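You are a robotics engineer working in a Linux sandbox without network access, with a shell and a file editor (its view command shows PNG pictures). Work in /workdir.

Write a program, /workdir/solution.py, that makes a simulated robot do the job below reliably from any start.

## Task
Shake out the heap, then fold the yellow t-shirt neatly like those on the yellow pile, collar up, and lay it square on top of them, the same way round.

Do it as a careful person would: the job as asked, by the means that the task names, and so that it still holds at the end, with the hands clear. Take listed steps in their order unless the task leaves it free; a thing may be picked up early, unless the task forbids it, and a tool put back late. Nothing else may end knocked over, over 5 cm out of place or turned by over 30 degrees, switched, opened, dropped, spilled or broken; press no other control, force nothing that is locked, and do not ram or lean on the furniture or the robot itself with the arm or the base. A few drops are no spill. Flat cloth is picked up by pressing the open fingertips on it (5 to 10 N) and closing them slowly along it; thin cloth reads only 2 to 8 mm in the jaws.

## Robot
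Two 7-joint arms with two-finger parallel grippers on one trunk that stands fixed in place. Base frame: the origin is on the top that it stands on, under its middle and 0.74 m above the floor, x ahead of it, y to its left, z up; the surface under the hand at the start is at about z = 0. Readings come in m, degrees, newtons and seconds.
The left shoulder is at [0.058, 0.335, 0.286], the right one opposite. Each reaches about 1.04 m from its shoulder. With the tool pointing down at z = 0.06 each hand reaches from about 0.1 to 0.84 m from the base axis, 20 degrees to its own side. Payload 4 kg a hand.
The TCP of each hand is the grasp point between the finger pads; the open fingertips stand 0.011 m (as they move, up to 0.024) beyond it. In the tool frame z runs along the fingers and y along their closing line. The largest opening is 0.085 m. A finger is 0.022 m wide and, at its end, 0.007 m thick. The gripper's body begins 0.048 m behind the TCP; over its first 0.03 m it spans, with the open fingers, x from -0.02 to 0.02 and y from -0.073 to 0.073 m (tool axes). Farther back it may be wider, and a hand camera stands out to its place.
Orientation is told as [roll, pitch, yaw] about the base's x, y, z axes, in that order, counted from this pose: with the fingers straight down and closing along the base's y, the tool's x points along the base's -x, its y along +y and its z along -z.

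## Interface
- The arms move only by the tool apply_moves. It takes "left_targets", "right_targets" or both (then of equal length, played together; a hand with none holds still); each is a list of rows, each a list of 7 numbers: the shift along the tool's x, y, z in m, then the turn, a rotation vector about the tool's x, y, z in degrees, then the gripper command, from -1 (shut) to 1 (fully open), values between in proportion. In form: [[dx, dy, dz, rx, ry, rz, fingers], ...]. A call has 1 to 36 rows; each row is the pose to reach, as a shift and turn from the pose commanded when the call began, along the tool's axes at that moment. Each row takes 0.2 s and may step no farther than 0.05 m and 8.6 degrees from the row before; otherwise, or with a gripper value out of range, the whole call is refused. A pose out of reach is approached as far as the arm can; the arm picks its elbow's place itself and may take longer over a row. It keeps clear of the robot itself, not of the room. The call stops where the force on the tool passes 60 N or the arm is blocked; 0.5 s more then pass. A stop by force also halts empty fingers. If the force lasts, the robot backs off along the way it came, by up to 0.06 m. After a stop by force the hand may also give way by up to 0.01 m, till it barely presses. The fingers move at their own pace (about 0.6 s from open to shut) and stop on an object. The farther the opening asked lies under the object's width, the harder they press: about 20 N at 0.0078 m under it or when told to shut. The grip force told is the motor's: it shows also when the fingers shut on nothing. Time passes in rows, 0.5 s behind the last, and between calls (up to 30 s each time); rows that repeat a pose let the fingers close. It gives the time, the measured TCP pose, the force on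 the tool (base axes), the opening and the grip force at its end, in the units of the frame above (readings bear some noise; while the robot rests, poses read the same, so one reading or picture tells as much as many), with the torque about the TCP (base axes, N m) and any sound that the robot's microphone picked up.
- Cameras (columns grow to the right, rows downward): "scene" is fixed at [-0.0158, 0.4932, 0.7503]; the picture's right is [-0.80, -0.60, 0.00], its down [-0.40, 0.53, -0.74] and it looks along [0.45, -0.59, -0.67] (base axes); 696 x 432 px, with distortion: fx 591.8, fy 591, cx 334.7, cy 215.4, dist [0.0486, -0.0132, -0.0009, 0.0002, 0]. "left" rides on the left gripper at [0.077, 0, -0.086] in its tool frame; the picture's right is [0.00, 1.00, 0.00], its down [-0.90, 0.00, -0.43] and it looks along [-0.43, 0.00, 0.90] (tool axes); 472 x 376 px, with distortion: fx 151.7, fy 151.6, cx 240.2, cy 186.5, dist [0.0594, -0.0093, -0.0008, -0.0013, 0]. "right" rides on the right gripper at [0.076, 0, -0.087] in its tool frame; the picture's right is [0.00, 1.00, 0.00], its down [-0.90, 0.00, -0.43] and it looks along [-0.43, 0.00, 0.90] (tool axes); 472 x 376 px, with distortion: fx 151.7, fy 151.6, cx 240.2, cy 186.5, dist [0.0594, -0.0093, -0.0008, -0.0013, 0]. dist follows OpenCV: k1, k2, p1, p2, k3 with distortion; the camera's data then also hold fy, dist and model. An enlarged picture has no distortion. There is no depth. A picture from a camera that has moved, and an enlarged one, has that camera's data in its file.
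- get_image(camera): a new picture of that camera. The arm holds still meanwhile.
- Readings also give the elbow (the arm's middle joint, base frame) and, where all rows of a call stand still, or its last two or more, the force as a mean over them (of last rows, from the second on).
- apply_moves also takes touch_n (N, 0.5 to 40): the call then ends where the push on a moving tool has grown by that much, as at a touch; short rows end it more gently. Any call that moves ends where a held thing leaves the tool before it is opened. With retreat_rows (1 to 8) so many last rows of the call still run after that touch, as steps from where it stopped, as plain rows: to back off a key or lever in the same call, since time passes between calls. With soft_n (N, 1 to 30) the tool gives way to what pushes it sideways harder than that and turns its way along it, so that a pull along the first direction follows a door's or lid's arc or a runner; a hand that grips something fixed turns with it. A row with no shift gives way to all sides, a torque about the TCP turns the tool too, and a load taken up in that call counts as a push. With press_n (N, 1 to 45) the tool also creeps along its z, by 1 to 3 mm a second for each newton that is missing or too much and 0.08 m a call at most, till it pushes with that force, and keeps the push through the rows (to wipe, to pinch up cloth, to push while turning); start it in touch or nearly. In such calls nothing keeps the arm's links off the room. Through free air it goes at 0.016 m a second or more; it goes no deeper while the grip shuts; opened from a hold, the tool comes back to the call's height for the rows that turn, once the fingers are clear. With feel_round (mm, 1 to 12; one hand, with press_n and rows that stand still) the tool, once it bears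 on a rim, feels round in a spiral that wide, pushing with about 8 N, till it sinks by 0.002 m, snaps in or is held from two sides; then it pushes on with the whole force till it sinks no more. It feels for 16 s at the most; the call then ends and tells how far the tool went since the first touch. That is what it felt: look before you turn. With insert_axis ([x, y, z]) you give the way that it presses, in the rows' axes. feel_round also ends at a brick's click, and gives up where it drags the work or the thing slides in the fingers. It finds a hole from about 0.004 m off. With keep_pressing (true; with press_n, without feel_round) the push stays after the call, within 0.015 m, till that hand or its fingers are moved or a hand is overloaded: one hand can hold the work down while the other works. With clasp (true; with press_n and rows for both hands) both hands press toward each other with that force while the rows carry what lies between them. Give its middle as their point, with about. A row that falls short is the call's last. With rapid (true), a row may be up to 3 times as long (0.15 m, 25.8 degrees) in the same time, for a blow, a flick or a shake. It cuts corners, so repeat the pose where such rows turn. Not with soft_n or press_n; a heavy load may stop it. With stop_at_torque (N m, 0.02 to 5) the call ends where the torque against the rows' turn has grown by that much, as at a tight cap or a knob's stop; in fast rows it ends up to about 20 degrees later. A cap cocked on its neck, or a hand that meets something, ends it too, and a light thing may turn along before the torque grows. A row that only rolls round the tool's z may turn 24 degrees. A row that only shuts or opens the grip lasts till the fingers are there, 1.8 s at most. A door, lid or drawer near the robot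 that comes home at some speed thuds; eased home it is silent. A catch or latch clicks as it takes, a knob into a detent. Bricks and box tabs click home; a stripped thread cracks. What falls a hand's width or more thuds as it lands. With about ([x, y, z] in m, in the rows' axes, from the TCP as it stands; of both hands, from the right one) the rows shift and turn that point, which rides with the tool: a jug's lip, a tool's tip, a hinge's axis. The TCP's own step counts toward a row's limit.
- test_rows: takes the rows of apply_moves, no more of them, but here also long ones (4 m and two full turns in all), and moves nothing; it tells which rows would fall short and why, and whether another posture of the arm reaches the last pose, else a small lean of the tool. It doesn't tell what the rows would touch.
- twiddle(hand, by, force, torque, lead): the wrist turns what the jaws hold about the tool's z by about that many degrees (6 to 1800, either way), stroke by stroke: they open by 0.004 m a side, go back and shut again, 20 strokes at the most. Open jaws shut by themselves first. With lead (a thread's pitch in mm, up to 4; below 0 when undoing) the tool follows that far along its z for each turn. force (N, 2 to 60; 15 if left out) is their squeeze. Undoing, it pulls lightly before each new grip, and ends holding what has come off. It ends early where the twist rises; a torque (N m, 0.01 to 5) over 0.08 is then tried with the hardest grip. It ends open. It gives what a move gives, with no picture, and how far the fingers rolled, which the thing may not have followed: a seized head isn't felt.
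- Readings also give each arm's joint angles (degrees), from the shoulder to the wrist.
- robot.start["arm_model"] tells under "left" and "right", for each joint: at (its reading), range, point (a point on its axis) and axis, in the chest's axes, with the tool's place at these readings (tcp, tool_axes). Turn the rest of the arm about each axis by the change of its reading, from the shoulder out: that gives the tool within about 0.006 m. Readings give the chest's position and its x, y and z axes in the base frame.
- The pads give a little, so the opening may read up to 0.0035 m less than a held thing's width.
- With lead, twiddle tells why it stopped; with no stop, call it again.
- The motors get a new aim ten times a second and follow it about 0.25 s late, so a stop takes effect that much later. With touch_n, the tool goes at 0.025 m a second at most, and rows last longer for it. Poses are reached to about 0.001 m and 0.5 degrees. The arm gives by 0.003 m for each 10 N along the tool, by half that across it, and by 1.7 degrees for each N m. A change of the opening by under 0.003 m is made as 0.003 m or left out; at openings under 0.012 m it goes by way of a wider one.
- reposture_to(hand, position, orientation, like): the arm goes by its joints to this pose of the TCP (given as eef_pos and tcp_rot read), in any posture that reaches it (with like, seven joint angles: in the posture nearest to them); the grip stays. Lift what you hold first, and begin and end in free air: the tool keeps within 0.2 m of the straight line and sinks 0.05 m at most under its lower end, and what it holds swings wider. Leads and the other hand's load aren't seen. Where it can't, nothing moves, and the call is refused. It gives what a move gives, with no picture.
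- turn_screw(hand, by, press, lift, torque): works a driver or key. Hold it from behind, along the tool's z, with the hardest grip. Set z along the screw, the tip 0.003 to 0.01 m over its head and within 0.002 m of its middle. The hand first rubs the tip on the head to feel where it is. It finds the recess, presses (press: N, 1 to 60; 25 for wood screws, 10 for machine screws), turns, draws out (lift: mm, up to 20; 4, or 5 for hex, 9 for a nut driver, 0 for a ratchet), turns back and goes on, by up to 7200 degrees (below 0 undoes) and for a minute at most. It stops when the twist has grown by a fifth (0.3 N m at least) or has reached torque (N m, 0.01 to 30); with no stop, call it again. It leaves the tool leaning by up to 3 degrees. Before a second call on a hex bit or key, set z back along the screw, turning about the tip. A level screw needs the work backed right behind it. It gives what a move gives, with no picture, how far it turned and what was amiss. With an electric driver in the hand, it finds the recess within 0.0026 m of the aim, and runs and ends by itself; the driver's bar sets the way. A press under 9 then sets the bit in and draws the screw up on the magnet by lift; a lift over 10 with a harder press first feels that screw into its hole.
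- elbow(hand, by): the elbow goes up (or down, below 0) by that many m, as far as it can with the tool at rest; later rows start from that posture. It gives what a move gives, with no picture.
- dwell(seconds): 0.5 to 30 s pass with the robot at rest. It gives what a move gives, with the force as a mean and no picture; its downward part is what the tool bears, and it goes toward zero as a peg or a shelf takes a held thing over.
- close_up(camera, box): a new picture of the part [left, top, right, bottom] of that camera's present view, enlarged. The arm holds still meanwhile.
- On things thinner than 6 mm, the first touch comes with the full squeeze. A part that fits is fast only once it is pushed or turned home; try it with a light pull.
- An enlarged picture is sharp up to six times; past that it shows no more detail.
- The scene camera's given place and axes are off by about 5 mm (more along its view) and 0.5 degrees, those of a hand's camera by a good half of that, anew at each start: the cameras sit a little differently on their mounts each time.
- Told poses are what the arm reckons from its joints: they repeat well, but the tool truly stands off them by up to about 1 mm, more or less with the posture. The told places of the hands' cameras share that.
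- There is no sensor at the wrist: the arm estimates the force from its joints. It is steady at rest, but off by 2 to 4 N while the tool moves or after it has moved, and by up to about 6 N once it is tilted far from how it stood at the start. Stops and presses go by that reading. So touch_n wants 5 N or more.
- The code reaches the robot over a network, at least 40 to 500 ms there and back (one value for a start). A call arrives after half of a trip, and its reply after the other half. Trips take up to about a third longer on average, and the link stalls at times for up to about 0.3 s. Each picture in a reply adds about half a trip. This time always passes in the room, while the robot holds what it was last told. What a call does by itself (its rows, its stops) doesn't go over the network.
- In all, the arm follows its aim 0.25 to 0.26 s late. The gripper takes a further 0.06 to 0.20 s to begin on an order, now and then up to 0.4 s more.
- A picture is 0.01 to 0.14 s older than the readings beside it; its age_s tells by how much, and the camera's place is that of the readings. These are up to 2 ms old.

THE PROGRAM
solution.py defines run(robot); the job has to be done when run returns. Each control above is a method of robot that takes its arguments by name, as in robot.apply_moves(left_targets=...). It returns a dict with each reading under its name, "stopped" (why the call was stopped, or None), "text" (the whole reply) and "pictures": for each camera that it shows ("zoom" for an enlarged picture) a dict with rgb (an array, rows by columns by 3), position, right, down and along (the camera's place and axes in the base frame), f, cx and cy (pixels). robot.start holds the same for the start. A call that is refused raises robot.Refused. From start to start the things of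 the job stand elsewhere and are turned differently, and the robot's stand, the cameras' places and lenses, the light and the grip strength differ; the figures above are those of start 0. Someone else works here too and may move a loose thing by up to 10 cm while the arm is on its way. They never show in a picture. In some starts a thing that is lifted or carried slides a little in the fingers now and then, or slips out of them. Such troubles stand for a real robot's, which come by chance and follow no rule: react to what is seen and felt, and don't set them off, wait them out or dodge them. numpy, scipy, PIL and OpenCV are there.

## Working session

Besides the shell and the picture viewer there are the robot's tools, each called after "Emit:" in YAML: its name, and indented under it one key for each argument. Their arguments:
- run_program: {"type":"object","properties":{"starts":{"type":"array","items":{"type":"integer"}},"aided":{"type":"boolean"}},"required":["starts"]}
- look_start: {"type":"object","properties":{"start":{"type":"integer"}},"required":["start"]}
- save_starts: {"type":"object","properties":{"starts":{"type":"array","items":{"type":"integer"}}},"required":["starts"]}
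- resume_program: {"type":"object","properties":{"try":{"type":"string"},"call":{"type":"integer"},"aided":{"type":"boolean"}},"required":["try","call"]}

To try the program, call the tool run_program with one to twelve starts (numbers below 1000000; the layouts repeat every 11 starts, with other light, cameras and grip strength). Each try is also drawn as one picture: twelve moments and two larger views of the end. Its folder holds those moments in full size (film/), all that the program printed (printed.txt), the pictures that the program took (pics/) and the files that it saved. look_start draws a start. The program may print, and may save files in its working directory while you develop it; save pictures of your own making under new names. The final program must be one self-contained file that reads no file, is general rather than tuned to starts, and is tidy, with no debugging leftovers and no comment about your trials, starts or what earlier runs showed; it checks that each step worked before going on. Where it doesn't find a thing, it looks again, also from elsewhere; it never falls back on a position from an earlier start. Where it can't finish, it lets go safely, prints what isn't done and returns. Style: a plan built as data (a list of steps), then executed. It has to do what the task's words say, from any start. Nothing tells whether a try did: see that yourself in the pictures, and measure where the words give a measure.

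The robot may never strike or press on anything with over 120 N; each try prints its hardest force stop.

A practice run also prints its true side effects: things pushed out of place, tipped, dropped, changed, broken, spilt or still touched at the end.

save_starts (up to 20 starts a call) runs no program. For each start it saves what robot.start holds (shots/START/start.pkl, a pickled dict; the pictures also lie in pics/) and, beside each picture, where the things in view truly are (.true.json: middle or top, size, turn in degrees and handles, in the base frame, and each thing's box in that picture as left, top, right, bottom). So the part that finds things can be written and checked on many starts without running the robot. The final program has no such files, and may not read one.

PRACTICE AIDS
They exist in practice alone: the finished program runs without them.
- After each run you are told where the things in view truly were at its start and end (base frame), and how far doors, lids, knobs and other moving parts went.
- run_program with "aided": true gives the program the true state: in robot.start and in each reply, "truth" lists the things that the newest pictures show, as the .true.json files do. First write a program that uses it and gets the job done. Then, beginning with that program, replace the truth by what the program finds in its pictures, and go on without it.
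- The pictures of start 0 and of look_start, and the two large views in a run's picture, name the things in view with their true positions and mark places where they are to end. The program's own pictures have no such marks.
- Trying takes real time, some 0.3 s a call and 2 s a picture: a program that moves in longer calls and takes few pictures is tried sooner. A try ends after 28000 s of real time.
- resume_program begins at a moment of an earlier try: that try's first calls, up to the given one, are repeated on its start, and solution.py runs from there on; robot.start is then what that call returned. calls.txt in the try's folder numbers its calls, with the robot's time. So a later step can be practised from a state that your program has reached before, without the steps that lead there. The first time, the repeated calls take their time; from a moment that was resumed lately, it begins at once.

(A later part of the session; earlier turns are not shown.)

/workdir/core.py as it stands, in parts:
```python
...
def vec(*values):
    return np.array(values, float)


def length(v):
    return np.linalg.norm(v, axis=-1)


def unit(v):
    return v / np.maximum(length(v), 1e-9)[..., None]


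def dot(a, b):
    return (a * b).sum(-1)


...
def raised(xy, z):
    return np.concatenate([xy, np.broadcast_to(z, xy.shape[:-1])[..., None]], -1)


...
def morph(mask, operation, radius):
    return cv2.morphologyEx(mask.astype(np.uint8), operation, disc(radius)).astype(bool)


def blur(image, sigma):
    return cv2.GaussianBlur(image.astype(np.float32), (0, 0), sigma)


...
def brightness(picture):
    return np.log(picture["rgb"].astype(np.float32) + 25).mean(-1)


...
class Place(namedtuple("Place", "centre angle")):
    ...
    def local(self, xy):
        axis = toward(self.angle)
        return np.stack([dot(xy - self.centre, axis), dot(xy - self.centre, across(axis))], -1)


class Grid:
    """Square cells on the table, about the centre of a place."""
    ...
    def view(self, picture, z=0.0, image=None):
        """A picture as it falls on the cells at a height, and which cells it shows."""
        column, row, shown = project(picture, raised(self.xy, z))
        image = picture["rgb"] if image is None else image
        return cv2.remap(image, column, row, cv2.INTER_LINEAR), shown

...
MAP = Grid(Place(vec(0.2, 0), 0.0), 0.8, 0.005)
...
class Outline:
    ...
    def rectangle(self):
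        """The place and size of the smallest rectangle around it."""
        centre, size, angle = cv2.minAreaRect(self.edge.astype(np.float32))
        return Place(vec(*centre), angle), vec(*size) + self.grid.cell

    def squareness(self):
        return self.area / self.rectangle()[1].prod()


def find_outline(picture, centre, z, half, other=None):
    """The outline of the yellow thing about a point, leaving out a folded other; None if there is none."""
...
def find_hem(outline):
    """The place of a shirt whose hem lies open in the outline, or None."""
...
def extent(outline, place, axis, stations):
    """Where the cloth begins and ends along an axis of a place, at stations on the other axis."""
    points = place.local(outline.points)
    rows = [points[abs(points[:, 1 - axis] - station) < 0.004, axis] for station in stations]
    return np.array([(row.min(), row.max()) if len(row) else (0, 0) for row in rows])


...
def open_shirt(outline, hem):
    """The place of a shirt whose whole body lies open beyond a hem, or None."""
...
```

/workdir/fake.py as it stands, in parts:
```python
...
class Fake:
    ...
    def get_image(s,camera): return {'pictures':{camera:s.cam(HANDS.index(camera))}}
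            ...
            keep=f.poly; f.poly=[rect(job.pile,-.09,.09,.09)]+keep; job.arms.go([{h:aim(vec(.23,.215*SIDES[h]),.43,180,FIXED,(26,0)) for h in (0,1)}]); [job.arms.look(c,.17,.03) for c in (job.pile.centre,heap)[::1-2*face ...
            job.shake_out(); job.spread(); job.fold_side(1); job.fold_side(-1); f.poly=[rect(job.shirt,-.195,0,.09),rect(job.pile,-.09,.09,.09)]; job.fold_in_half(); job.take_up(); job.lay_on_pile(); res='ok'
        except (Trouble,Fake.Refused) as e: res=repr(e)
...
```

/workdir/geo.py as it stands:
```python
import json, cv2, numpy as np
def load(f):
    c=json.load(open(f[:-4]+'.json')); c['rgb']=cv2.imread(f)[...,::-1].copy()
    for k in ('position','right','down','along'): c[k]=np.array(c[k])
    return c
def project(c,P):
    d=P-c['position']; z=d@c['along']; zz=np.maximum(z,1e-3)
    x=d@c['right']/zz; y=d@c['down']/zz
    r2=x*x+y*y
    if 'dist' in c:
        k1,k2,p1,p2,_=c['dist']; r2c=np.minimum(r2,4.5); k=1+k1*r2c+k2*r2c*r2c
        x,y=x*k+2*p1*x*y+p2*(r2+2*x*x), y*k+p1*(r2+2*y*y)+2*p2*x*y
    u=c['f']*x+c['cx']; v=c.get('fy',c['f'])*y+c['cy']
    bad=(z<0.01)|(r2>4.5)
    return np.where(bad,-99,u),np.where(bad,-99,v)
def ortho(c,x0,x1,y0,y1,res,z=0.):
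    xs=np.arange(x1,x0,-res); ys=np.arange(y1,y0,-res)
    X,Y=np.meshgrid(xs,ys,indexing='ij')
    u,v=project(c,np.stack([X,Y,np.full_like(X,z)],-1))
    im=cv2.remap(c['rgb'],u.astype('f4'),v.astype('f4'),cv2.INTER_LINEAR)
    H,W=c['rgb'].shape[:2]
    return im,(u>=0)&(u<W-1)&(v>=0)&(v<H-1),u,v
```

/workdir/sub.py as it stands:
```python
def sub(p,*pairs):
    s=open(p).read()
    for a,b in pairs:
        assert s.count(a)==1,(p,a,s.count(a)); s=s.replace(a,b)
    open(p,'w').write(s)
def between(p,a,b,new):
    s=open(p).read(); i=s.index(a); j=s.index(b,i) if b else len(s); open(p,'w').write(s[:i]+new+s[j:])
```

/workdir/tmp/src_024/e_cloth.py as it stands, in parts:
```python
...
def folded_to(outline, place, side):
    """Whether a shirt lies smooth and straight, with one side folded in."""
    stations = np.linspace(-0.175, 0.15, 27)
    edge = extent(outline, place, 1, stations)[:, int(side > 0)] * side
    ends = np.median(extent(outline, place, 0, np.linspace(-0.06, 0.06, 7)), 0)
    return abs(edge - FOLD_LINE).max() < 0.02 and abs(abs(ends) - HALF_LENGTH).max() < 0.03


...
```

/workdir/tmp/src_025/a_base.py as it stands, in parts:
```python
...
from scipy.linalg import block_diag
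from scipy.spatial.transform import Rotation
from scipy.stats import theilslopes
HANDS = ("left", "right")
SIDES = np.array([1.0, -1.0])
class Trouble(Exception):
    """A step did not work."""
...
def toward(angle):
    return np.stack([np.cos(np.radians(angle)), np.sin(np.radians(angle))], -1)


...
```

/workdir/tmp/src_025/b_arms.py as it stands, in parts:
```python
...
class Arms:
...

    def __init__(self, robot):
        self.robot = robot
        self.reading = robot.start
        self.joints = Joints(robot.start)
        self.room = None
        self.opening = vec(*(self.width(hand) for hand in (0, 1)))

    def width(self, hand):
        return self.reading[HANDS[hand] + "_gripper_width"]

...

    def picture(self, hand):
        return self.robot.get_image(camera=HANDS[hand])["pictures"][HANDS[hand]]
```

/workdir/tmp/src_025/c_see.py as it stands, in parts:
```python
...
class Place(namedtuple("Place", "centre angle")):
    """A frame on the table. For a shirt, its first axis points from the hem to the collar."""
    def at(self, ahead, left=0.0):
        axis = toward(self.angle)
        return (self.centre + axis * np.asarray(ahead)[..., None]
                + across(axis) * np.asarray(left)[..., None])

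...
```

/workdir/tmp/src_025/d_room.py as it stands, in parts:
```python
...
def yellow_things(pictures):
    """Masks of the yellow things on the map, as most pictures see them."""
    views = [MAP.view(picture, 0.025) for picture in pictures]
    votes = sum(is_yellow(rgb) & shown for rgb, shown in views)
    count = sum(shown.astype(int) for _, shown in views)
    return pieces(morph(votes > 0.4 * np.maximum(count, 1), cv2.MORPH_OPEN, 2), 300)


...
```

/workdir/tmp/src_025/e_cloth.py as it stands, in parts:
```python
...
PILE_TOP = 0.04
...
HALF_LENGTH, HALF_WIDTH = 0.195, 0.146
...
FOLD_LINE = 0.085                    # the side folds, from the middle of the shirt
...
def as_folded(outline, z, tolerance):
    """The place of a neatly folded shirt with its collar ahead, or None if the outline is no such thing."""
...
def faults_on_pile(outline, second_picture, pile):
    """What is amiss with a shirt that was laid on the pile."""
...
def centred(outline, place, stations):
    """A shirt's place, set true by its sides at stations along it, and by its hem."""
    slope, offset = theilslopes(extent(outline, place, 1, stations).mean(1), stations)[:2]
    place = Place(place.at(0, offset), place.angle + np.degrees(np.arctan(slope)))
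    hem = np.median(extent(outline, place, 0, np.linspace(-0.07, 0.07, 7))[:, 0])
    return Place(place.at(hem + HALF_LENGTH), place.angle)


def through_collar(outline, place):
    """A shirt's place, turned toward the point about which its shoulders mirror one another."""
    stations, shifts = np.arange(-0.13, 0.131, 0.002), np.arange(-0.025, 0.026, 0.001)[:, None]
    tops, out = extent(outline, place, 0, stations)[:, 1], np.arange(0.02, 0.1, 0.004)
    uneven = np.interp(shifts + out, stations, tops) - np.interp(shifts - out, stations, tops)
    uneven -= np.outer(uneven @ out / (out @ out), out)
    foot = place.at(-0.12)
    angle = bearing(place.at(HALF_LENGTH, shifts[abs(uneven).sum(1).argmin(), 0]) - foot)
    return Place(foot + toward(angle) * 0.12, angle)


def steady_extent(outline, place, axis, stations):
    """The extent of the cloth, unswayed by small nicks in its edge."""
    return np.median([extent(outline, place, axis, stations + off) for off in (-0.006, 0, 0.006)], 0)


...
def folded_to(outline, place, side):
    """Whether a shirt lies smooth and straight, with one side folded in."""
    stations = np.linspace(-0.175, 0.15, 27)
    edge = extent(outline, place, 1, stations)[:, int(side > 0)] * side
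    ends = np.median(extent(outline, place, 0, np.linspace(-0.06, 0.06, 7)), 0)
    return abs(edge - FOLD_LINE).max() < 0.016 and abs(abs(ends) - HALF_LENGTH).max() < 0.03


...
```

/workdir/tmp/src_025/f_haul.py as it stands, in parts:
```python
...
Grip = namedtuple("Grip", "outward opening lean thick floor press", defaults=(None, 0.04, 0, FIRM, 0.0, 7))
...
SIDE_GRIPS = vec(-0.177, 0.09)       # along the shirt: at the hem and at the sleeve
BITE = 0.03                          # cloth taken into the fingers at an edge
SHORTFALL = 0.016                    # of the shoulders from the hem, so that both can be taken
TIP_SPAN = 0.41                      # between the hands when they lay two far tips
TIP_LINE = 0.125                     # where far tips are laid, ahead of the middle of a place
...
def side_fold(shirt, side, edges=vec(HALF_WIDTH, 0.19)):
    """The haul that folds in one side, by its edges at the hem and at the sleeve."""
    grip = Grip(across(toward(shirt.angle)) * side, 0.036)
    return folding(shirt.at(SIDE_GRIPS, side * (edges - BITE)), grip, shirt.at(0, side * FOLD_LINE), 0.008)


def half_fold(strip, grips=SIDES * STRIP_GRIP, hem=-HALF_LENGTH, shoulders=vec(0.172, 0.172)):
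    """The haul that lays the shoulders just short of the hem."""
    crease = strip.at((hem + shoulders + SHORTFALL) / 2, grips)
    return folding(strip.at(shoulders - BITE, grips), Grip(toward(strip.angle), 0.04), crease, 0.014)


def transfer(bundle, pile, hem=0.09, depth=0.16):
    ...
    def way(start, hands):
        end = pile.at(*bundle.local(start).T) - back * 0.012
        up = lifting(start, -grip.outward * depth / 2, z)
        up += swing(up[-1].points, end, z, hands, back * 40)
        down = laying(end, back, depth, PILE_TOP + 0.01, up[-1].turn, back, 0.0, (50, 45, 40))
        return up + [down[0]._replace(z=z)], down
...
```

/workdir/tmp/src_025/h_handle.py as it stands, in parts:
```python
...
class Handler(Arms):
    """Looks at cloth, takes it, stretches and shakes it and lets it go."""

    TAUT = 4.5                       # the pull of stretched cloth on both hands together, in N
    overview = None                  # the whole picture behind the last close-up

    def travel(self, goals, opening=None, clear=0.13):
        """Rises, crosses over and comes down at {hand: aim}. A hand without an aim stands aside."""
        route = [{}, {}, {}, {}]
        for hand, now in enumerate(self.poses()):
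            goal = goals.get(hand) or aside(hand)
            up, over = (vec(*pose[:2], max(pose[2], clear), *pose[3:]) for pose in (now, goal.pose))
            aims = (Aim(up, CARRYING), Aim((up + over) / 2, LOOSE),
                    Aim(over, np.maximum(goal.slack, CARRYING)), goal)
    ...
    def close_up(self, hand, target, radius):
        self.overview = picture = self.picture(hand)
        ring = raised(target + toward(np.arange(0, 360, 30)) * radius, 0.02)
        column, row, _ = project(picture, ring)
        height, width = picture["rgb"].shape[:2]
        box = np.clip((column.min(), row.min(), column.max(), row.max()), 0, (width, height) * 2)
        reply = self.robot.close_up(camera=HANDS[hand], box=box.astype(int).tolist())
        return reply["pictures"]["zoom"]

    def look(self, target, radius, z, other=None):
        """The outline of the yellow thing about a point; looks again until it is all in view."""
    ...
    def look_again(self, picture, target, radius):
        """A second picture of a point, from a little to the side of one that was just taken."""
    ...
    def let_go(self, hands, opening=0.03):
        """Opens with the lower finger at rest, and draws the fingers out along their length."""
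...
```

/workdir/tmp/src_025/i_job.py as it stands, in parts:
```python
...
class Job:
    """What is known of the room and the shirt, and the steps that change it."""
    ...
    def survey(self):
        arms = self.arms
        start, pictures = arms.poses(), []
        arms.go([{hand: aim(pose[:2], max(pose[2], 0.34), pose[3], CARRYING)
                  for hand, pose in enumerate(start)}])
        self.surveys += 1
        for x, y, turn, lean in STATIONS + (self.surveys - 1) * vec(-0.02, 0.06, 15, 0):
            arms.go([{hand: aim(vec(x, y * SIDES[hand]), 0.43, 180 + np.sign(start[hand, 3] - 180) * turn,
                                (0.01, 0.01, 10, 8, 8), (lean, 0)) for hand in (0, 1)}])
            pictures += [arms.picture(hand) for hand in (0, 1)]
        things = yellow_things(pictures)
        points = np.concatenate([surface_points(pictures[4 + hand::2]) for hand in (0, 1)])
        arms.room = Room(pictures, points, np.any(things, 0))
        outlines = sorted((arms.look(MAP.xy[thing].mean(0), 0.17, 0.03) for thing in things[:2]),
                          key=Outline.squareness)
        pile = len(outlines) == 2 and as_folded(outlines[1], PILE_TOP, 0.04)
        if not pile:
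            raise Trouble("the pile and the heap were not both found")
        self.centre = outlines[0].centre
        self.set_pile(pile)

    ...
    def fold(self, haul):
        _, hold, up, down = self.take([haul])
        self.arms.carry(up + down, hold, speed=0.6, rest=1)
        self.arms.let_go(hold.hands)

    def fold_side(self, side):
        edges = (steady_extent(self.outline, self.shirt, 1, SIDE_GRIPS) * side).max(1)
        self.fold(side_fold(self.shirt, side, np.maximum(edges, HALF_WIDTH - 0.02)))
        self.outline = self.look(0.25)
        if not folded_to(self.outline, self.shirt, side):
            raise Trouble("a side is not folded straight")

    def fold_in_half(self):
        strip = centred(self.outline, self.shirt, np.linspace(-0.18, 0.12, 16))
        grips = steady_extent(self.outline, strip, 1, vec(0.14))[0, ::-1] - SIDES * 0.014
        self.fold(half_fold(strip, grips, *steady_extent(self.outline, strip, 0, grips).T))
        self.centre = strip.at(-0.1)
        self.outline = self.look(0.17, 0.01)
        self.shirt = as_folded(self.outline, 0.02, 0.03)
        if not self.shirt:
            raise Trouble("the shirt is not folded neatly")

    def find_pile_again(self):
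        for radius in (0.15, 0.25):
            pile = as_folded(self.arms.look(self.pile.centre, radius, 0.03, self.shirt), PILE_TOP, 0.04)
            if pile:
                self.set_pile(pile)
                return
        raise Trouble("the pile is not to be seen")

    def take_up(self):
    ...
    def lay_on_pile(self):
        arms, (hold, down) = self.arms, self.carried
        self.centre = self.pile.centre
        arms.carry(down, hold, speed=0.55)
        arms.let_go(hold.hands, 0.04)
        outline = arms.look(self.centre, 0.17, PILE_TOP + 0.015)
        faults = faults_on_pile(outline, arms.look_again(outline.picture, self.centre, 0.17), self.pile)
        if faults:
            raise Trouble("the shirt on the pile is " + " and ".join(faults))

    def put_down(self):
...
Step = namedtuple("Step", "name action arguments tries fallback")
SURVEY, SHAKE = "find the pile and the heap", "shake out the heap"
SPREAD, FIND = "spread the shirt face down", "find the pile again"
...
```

```bash
cd /workdir && export OMP_NUM_THREADS=1 OPENBLAS_NUM_THREADS=1 && cat > t_x.py <<'E'
import sys,glob,pickle,re
from core import *
d='runs/025_start169'; pile=pickle.load(open(d+'/room.pkl','rb'))[1]
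def O(n): pic,target,radius,z,t=pickle.load(open(f'{d}/o{n:02d}.pkl','rb')); print(t['own_corners'][:2],t['neck']); return find_outline(pic,target,z,radius+.1,pile)
for a,b in ((6,7),(18,20),(11,13)):
    f=O(a); P=open_shirt(f,find_hem(f)); o=O(b); print(P)
    print((extent(o,P,1,np.linspace(-0.175, 0.15, 27))*1000).round().T, np.median(extent(o,P,0,np.linspace(-.06,.06,7)),0), np.median(extent(f,P,0,np.linspace(-.06,.06,7)),0))
o=O(14); print(o.rectangle(),o.squareness())
E
python3 t_x.py; grep -E "^< (as_folded|neckline|folded_to|rectangle)" runs/025_start169/log.txt | tail -22
```

```text
[[0.67, 0.121, 0.006], [0.649, -0.142, 0.006]] [0.296, -0.011, 0.002]
[[0.673, 0.116, 0.007], [0.648, -0.065, 0.028]] [0.299, -0.013, 0.002]
Place(centre=array([ 0.48722993, -0.01002305]), angle=np.float64(179.1886900282287))
[[-129. -127. -129. -131. -131. -132. -132. -132. -134. -134. -135. -135.
  -137. -137. -139. -139. -140. -142. -160. -172. -180. -181. -183. -185.
  -191. -179. -157.]
 [  67.   69.   73.   77.   80.   82.   82.   82.   82.   82.   81.   81.
    81.   79.   79.   79.   78.   78.   78.   78.   78.   79.   79.   79.
    79.   79.   79.]] [-0.18748068  0.19351817] [-0.19483517  0.18757964]
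[[0.673, 0.116, 0.009], [0.654, -0.144, 0.012]] [0.293, 0.005, 0.003]
[[0.675, 0.053, 0.027], [0.664, -0.054, 0.017]] [0.299, 0.002, 0.003]
Place(centre=array([ 4.70885336e-01, -4.22490799e-04]), angle=np.float64(177.30568953526463))
[[-82. -81. -82. -86. -87. -87. -86. -88. -87. -86. -86. -85. -85. -84.
  -83. -83. -84. -84. -85. -86. -86. -87. -89. -88. -90. -89. -88.]
 [ 79.  77.  76.  78.  79.  80.  80.  81.  81.  82.  83.  81.  83.  82.
   83.  84.  84.  85.  83.  86.  86.  85.  86.  86.  87.  87.  88.]] [-0.21180708  0.16478795] [-0.19450306  0.17844889]
[[0.672, 0.125, 0.002], [0.664, -0.126, 0.002]] [0.294, 0.004, 0.002]
[[0.667, 0.094, 0.018], [0.668, -0.045, 0.015]] [0.301, -0.002, 0.002]
Place(centre=array([0.48142309, 0.00554422]), angle=np.float64(179.50106835410125))
[[-91. -91. -91. -89. -91. -91. -90. -90. -90. -90. -90. -88. -88. -88.
  -86. -85. -85. -85. -83. -83. -85. -85. -85. -83. -82. -80. -80.]
 [ 83.  83.  83.  83.  83.  86.  86.  88.  88.  88.  88.  88.  88.  86.
   87.  87.  87.  89.  89.  89.  89.  89.  89.  89.  90.  90.  90.]] [-0.19892979  0.1734915 ] [-0.19496612  0.17992532]
[[0.667, 0.121, 0.007], [0.656, -0.05, 0.012]] [0.659, 0.008, 0.009]
(Place(centre=array([0.57645154, 0.02332067]), angle=88.15238952636719), array([0.2108591 , 0.18893502])) 0.8656915727320816
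< rectangle (P([0.279, -0.243],82),[0.175, 0.158])
< rectangle (P([0.177, 0.157],4),[0.194, 0.176])
< neckline_contrast 0.06284666
< neckline_contrast 0.011074543
< neckline_contrast 0.009801865
< neckline_contrast 0.01129818
< rectangle (P([0.177, 0.157],4),[0.194, 0.176])
< as_folded P([0.177, 0.157],4)
< neckline_contrast 0.0062737465
< folded_to False
< neckline_contrast 0.007789612
< folded_to True
< folded_to True
< rectangle (P([0.576, 0.023],88),[0.211, 0.189])
< neckline_contrast 0.011066914
< neckline_contrast 0.0094771385
< neckline_contrast 0.0242877
< neckline_contrast 0.11248112
< rectangle (P([0.576, 0.023],88),[0.211, 0.189])
< neckline_contrast 0.007769108
< folded_to True
< folded_to False
```

```bash
cd /workdir && export OMP_NUM_THREADS=1 OPENBLAS_NUM_THREADS=1 && cat > t_cal.py <<'E'
import sys,glob,pickle,re,time
from core import *
import geo
from scipy.optimize import least_squares
def tracks(a,b,grid):
    """points of the map at which two pictures show the same corner"""
    (ia,sa),(ib,sb)=(grid.view(p,0.005,np.clip((l-blur(l,8))*150+128,0,255).astype('u1')) for p,l in ((p,brightness(p)) for p in (a,b)))
    mask=morph(sa&sb&(length(grid.xy-a['position'][:2])<.5)&(length(grid.xy-b['position'][:2])<.5),cv2.MORPH_ERODE,7)
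    p=cv2.goodFeaturesToTrack(ia,60,.08,8,mask=mask.astype('u1'),blockSize=7)
    if p is None: return np.zeros((0,2,2))
    q,ok,_=cv2.calcOpticalFlowPyrLK(ia,ib,p,None,winSize=(15,15),maxLevel=1)
    r,ok2,_=cv2.calcOpticalFlowPyrLK(ib,ia,q,None,winSize=(15,15),maxLevel=1)
    p,q,r=p[:,0],q[:,0],r[:,0]; good=(ok&ok2)[:,0].astype(bool)&(length(r-p)<.4)&(length(q-p)<12)
    for k in np.flatnonzero(good): good[k]=cv2.matchTemplate(cv2.getRectSubPix(ia,(15,15),tuple(p[k])),cv2.getRectSubPix(ib,(15,15),tuple(q[k])),cv2.TM_CCOEFF_NORMED)[0,0]>.85
    return grid.place.centre+np.stack([p,q],1)[good][...,::-1]*grid.cell-grid.half
def axes(p): return vec(p['right'],p['down'],p['along'])
def calibrate(pics,hands,verbose=False):
    grid=Grid(MAP.place,.8,.003); rays=[];idx=[]
    for i,j in itertools.combinations(range(len(pics)),2):
        for t in tracks(pics[i],pics[j],grid):
            idx.append((i,j)); rays.append([axes(pics[k])@unit(raised(xy,.005)-pics[k]['position']) for k,xy in zip((i,j),t)])
    idx=np.array(idx); rays=np.array(rays); A=np.array([axes(p) for p in pics])[idx]; P=np.array([p['position'] for p in pics])[idx]; H=np.array(hands)[idx]
    def res(x):
        x=x.reshape(2,6)[H]; d=np.einsum('nki,nkij->nkj',rays+np.cross(x[...,3:]*.005,rays),A); o=P+np.einsum('nki,nkij->nkj',x[...,:3]*.003,A)
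        return dot(unit(np.cross(d[:,0],d[:,1])),o[:,0]-o[:,1])/.001
    x=np.zeros(12)
    for sc in (4,1): x=least_squares(lambda x:np.r_[(lambda r:r/np.sqrt(1+(r/sc)**2))(res(x)),x],x).x
    if verbose: print(len(idx),'res',np.median(abs(res(0*x))).round(2),np.median(abs(res(x))).round(2),(x.reshape(2,6)*[3,3,3,.29,.29,.29]).round(1).tolist())
    return x.reshape(2,6)*[.003,.003,.003,.005,.005,.005]
def fix(p,x):
    A=axes(p); B=Rotation.from_rotvec(x[3:]).as_matrix().T@A
    return dict(p,position=p['position']+x[:3]@A,right=B[0],down=B[1],along=B[2])
def load(d):
    fs=sorted(glob.glob(d+'/pics/*.png'),key=lambda f:int(re.findall(r'/(\d+)_',f)[-1])); fs=[f for f in fs if '/000_' not in f]
    return [f for f in fs if 'zoom' not in f]
if __name__=='__main__':
  E=[]
  for d in sorted(sum((glob.glob(f'runs/{r}*') for r in sys.argv[1:]),[])):
    fs=load(d); W=[geo.load(f) for f in fs]; hs=[int('right' in f) for f in fs]; t0=time.time(); print(d[-3:],end=' '); x=calibrate(W[:12],hs[:12],True)
    pile=pickle.load(open(d+'/room.pkl','rb'))[1]
    for f in sorted(glob.glob(d+'/o*.pkl'))[3:]:
        pic,target,radius,z,t=pickle.load(open(f,'rb'))
        if not t or t['lies_open']<.8: continue
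        h=hs[np.argmin([length(p['position']-pic['position']) for p in W])]; row=[]
        for p in (pic,fix(pic,x[h])):
            o=find_outline(p,target,z,radius+.1,pile); hem=find_hem(o); P=hem and open_shirt(o,hem)
            if not P: break
            n=P.local(vec(*t['neck'][:2])); top=np.median(extent(o,P,0,vec(-.005,0,.005))[:,1]); row+=[n[0]-top,n[1]]
        if len(row)==4: E.append(row); print('   ',f[-6:-4],h,(1000*vec(*row)).round())
  E=np.array(E)*1000; print(E.mean(0).round(1),E.std(0).round(1))
E
time python3 t_cal.py 025_start16
```

```text
161 660 res 2.49 0.79 [[-0.2, -1.2, 0.3, 0.0, -0.2, 0.0], [1.5, -0.9, -3.8, -0.1, 0.3, 0.2]]
    06 1 [1. 6. 1. 1.]
162 680 res 2.76 0.67 [[-5.6, 3.2, 4.1, -0.2, 0.1, -0.1], [3.8, 0.2, -3.6, -0.1, 0.2, -0.1]]
    06 0 [-3.  6.  4.  0.]
    07 1 [ 3.  4.  1. -1.]
163 783 res 2.57 0.6 [[1.1, -1.2, -3.8, -0.2, 0.3, 0.0], [-3.1, -3.3, -0.2, 0.2, 0.6, 0.0]]
    07 0 [ 6.  2.  3. -2.]
164 694 res 2.4 0.45 [[1.7, 1.0, 6.6, -0.0, 0.2, -0.0], [4.1, 0.4, 1.4, -0.2, 0.4, 0.1]]
    07 1 [ 5.  9.  4. -1.]
    09 1 [ 8.  7.  2. -0.]
    10 1 [6. 9. 3. 1.]
165 727 res 1.94 0.46 [[2.3, 0.6, 0.4, 0.1, 0.1, -0.0], [-2.0, -0.7, -3.5, -0.4, -0.0, -0.2]]
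    07 1 [ 0. -4.  1. -0.]
    09 1 [ 5. -5.  1. -3.]
166 869 res 2.1 0.51 [[0.5, 0.5, -1.5, -0.1, 0.1, -0.0], [-0.3, -0.3, -3.0, 0.4, -0.0, 0.2]]
    07 0 [3. 0. 4. 2.]
    08 0 [ 0. -1.  2. -1.]
    14 0 [ 3. -1.  4.  2.]
    15 0 [ 1. -4.  3. -2.]
167 168 res 1.95 0.56 [[1.9, 0.5, -5.2, -0.0, 0.2, 0.2], [-0.2, 0.7, 2.2, -0.2, -0.0, -0.1]]
    12 0 [-2. -0.  2.  1.]
168 177 res 2.4 0.48 [[-2.7, 1.5, -1.4, 0.1, 0.6, 0.2], [0.1, -0.9, -2.5, 0.2, -0.4, -0.1]]
    06 1 [7. 6. 2. 1.]
    11 1 [7. 5. 4. 2.]
169 668 res 2.09 0.48 [[2.1, 3.0, 5.3, -0.2, 0.3, 0.5], [-0.7, -0.2, -0.5, -0.1, 0.4, -0.2]]
    06 0 [ 8.  4.  2. -0.]
    11 0 [8. 3. 2. 0.]
    18 1 [3. 3. 1. 1.]
[ 3.6  2.6  2.4 -0. ] [3.3 4.1 1.1 1.4]
real	0m54.599s
user	0m43.756s
sys	0m7.590s
```

```bash
cd /workdir && export OMP_NUM_THREADS=1 OPENBLAS_NUM_THREADS=1 && cat > ed.py <<'E'
from sub import *
sub('src/a_base.py',("from scipy.spatial.transform","from scipy.optimize import least_squares\nfrom scipy.spatial.transform"))
open('src/c_see.py','a').write('''
def camera_axes(picture):
    return vec(picture["right"], picture["down"], picture["along"])


def corrected(picture, error):
    """A picture with its camera shifted and turned (in radians) along its own axes."""
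    axes = camera_axes(picture)
    right, down, along = Rotation.from_rotvec(error[3:]).as_matrix().T @ axes
    return dict(picture, position=picture["position"] + error[:3] @ axes, right=right, down=down, along=along)


def shared_corners(grid, pair):
    """The two rays, each in its camera's axes, to corners that two pictures show near the table."""
    images, both = [], True
    for picture in pair:
        light = brightness(picture)
        image, shown = grid.view(picture, 0.005, (light - blur(light, 8)) * 150 + 128)
        images.append(np.clip(image, 0, 255).astype(np.uint8))
        both &= shown & (length(grid.xy - picture["position"][:2]) < 0.5)
    starts = cv2.goodFeaturesToTrack(images[0], 60, 0.08, 8, blockSize=7,
                                     mask=morph(both, cv2.MORPH_ERODE, 7).astype(np.uint8))
    if starts is None:
        return []
    ends = cv2.calcOpticalFlowPyrLK(*images, starts, None, winSize=(15, 15), maxLevel=1)[0]
    rays = []
    for cells in np.hstack([starts, ends]):
        patches = [cv2.getRectSubPix(image, (15, 15), tuple(cell)) for image, cell in zip(images, cells)]
        if length(cells[0] - cells[1]) < 12 and cv2.matchTemplate(*patches, cv2.TM_CCOEFF_NORMED) > 0.85:
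            points = raised(grid.place.at(*(cells[:, ::-1] * grid.cell - grid.half).T), 0.005)
            rays.append([camera_axes(picture) @ unit(point - picture["position"])
                         for picture, point in zip(pair, points)])
    return rays


def mounting_errors(pictures):
    """How the hands' cameras sit off their told places, from pictures taken by the two in turn.

    These are the errors with which rays to the same corner come nearest to meeting.
    """
    grid, usual = Grid(Place(vec(0.2, 0), 0.0), 0.8, 0.003), np.repeat((0.003, 0.005), 3)
    found = [(pair, rays) for pair in itertools.combinations(range(len(pictures)), 2)
             for rays in shared_corners(grid, [pictures[k] for k in pair])]
    if len(found) < 30:
        return np.zeros((2, 6))
    pairs, rays = map(np.array, zip(*found))
    axes = np.array([camera_axes(picture) for picture in pictures])[pairs]
    eyes = np.array([picture["position"] for picture in pictures])[pairs]

    def misses(errors, outlier):
        shift, turn = np.split((errors.reshape(2, 6) * usual)[pairs % 2], 2, -1)
        way, moved = np.einsum("...i,...ij->...j", [rays + np.cross(turn, rays), shift], axes)
        gaps = dot(unit(np.cross(way[:, 0], way[:, 1])), np.diff(eyes + moved, axis=1)[:, 0])
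        return np.r_[gaps / 0.001 / np.hypot(1, gaps / outlier), errors]

    errors = np.zeros(12)
    for outlier in (0.004, 0.001):
        errors = least_squares(misses, errors, args=(outlier,)).x
    return errors.reshape(2, 6) * usual

''')
sub('src/b_arms.py',('''
    def picture(self, hand):
        return self.robot.get_image(camera=HANDS[hand])["pictures"][HANDS[hand]]
''',''))
sub('src/h_handle.py',("""    overview = None                  # the whole picture behind the last close-up
""","""
    def __init__(self, robot):
        super().__init__(robot)
        self.errors = np.zeros((2, 6))   # of the cameras' mounts
        self.overview = None             # the whole picture behind the last close-up

    def picture(self, hand):
        return self.robot.get_image(camera=HANDS[hand])["pictures"][HANDS[hand]]
"""),
("self.overview = picture = self.picture(hand)","self.overview = picture = corrected(self.picture(hand), self.errors[hand])"),
('return reply["pictures"]["zoom"]','return corrected(reply["pictures"]["zoom"], self.errors[hand])'))
sub('src/i_job.py',("""        things = yellow_things(pictures)
""","""        arms.errors = mounting_errors(pictures)
        pictures = [corrected(picture, arms.errors[k % 2]) for k, picture in enumerate(pictures)]
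        things = yellow_things(pictures)
"""))
between('src/i_job.py','    def fold_side','    def find_pile_again','''    def fold_side(self, side):
        edges = (steady_extent(self.outline, self.shirt, 1, SIDE_GRIPS) * side).max(1)
        self.fold(side_fold(self.shirt, side, np.maximum(edges, HALF_WIDTH - 0.025)))

    def check_sides(self, *sides):
        self.outline = self.look(0.24)
        if not all(folded_to(self.outline, self.shirt, side) for side in sides):
            raise Trouble("a side is not folded straight")

    def fold_in_half(self):
        strip = centred(self.outline, self.shirt, np.linspace(-0.18, 0.12, 16))
        grips = steady_extent(self.outline, strip, 1, vec(0.14))[0, ::-1] - SIDES * 0.014
        self.fold(half_fold(strip, grips, steady_extent(self.outline, strip, 0, grips)[:, 1]))
        self.centre = strip.at(-0.1)

    def check_folded(self):
        self.outline = self.look(0.17, 0.012)
        self.shirt = as_folded(self.outline, 0.02, 0.03)
        if not self.shirt:
            raise Trouble("the shirt is not folded neatly")

''')
sub('src/i_job.py',("""        arms.let_go(hold.hands, 0.04)
        outline = arms.look(self.centre, 0.17, PILE_TOP + 0.015)
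        faults = faults_on_pile(outline, arms.look_again(outline.picture, self.centre, 0.17), self.pile)
""","""        arms.let_go(hold.hands, 0.04)

    def check_pile(self):
        outline = self.arms.look(self.centre, 0.17, PILE_TOP + 0.015)
        faults = faults_on_pile(outline, self.arms.look_again(outline.picture, self.centre, 0.17), self.pile)
"""))
between('src/i_job.py','SURVEY, SHAKE =','def run','''SURVEY = "find the pile and the heap"
SHAKE = "shake out the heap"
SPREAD = "spread the shirt face down"
ONE_SIDE = "see that one side is folded"
BOTH_SIDES = "see that both sides are folded"
FOLDED = "see that the shirt is folded"
FIND = "find the pile again"
PLAN = [
    Step(SURVEY, Job.survey, (), 3, SURVEY),
    Step(SHAKE, Job.shake_out, (), 3, SHAKE),
    Step(SPREAD, Job.spread, (), 3, SHAKE),
    Step("fold in one side", Job.fold_side, (1,), 5, SPREAD),
    Step(ONE_SIDE, Job.check_sides, (1,), 5, SPREAD),
    Step("fold in the other side", Job.fold_side, (-1,), 5, ONE_SIDE),
    Step(BOTH_SIDES, Job.check_sides, (1, -1), 5, SPREAD),
    Step("fold the collar down to the hem", Job.fold_in_half, (), 5, BOTH_SIDES),
    Step(FOLDED, Job.check_folded, (), 6, SPREAD),
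    Step(FIND, Job.find_pile_again, (), 3, FIND),
    Step("take up the folded shirt", Job.take_up, (), 5, FOLDED),
    Step("lay it on the pile", Job.lay_on_pile, (), 4, SHAKE),
    Step("see that it lies smooth and square", Job.check_pile, (), 4, SHAKE),
]


''')
sub('src/e_cloth.py',("abs(edge - FOLD_LINE).max() < 0.016","abs(edge - FOLD_LINE).max() < 0.02"),
("np.linspace(-0.07, 0.07, 7))[:, 0])","np.linspace(-0.04, 0.04, 7))[:, 0])"),
("np.linspace(-0.06, 0.06, 7)), 0)\n    return","np.linspace(-0.06, 0.06, 7)), 0)\n    return"),
("abs(abs(ends) - HALF_LENGTH).max() < 0.03","abs(ends - (-HALF_LENGTH, 0.18)).max() < 0.025"))
sub('src/f_haul.py',("""BITE = 0.03                          # cloth taken into the fingers at an edge
SHORTFALL = 0.016                    # of the shoulders from the hem, so that both can be taken
""","""SIDE_BITES = vec(0.019, 0.028)       # cloth taken into the fingers there
SHOULDER_BITE = 0.024
SHORTFALL = 0.004                    # of the shoulders from the hem
"""),
("* side, 0.036)","* side, 0.034)"),("side * (edges - BITE))","side * (edges - SIDE_BITES))"),
("hem=-HALF_LENGTH, shoulders","shoulders"),("(hem + shoulders + SHORTFALL) / 2","(shoulders + SHORTFALL - HALF_LENGTH) / 2"),
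("shoulders - BITE, grips), Grip(toward(strip.angle), 0.04)","shoulders - SHOULDER_BITE, grips), Grip(toward(strip.angle), 0.034)"),
("- back * 0.012","- back * 0.009"))
sub('fake.py',("job.fold_side(1); job.fold_side(-1);","job.fold_side(1); job.check_sides(1); job.fold_side(-1); job.check_sides(1);"),("job.take_up(); job.lay_on_pile()","job.check_folded(); job.take_up(); job.lay_on_pile(); job.check_pile()"))
E
python3 ed.py && ./build.sh && python3 - <<'E'
from sub import *
sub('t_cal.py',("x=calibrate(W[:12],hs[:12],True)","x=mounting_errors(W[:10]); print(round(time.time()-t0),(x*[1e3,1e3,1e3,57,57,57]).round(1).tolist())"),("fix(pic,x[h])","corrected(pic,x[h])"))
E
(python3 t_cal.py 024 > tmp/c1.txt & python3 t_cal.py 025 > tmp/c2.txt; wait); cat tmp/c1.txt | grep -v '^1' | tr -d '\n' | sed 's/  */ /g'; echo; cat tmp/c2.txt | grep -v '^  '
```

```text
 07 1 [ 7. -6. 1. -2.] 08 1 [ 7. -4. 0. -1.] 07 0 [10. -4. 2. -1.] 06 0 [ 5. 4. 0. -1.] 06 1 [ 4. 0. -0. -1.] 06 0 [-0. -2. 4. 1.] 11 0 [ 1. -0. 5. 3.] 12 1 [1. 4. 1. 2.] 06 0 [ 6. -2. 4. -1.] 07 0 [ 1. -2. 1. 1.] 09 0 [ 4. -1. 4. -2.] 07 0 [ 0. -3. 0. 2.] 11 0 [ 1. -2. 1. 2.] 13 0 [ 3. 1. 5. -1.] 06 1 [ 0. -3. -1. -0.] 10 1 [ 0. -3. -1. -2.] 12 1 [-2. -3. 1. 0.] 13 1 [-10. 52. -12. 54.] 17 1 [ 1. -2. -1. -0.] 07 1 [ 4. -1. 2. -0.] 09 1 [ 2. -1. 1. -1.] 08 1 [ 5. -1. 1. -1.] 09 1 [4. 2. 1. 1.][2.3 1.1 0.8 2.3] [ 3.8 11. 3.3 11.1]
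161 4 [[-0.2, -1.7, -1.5, -0.0, -0.1, 0.0], [1.8, 0.1, -4.6, -0.1, 0.3, 0.0]]
162 4 [[-4.3, 3.1, 3.0, -0.2, -0.1, -0.2], [4.1, 0.3, -3.2, -0.0, 0.2, -0.1]]
163 3 [[1.2, -1.0, -3.1, -0.2, 0.3, 0.0], [-3.2, -3.0, -0.8, 0.2, 0.6, -0.0]]
164 4 [[2.5, 0.5, 6.8, -0.1, 0.1, -0.0], [4.4, 1.3, 1.4, -0.1, 0.4, 0.2]]
165 3 [[2.8, 2.1, -2.4, 0.2, 0.1, 0.0], [-1.4, -0.9, -2.2, -0.4, -0.1, -0.2]]
166 4 [[0.8, 0.3, -1.6, -0.2, 0.1, -0.0], [-0.6, -0.7, -4.0, 0.3, -0.0, 0.2]]
167 3 [[0.7, 0.8, -3.9, 0.0, 0.3, 0.2], [-0.0, 0.8, 2.3, -0.2, -0.1, 0.1]]
168 3 [[-0.2, 0.2, -2.7, -0.1, 0.3, 0.3], [-1.5, 0.0, -1.2, 0.2, -0.1, -0.2]]
169 3 [[3.4, 1.9, 4.1, -0.3, 0.1, 0.5], [-0.1, -0.3, -0.1, -0.1, 0.4, -0.2]]
170 4 [[4.1, 6.0, 0.6, -0.1, 0.2, -0.2], [-1.5, 0.7, 1.4, -0.4, 0.0, -0.0]]
171 4 [[-1.6, -1.3, -5.5, -0.2, 0.1, -0.2], [0.4, 0.1, -0.0, -0.3, 0.0, -0.1]]
172 4 [[-0.8, -3.3, -0.2, -0.4, -0.1, 0.0], [1.8, -0.6, -5.2, -0.0, 0.0, 0.1]]
[ 3.7  2.   2.3 -0.4] [3.3 3.9 1.3 1.3]
```

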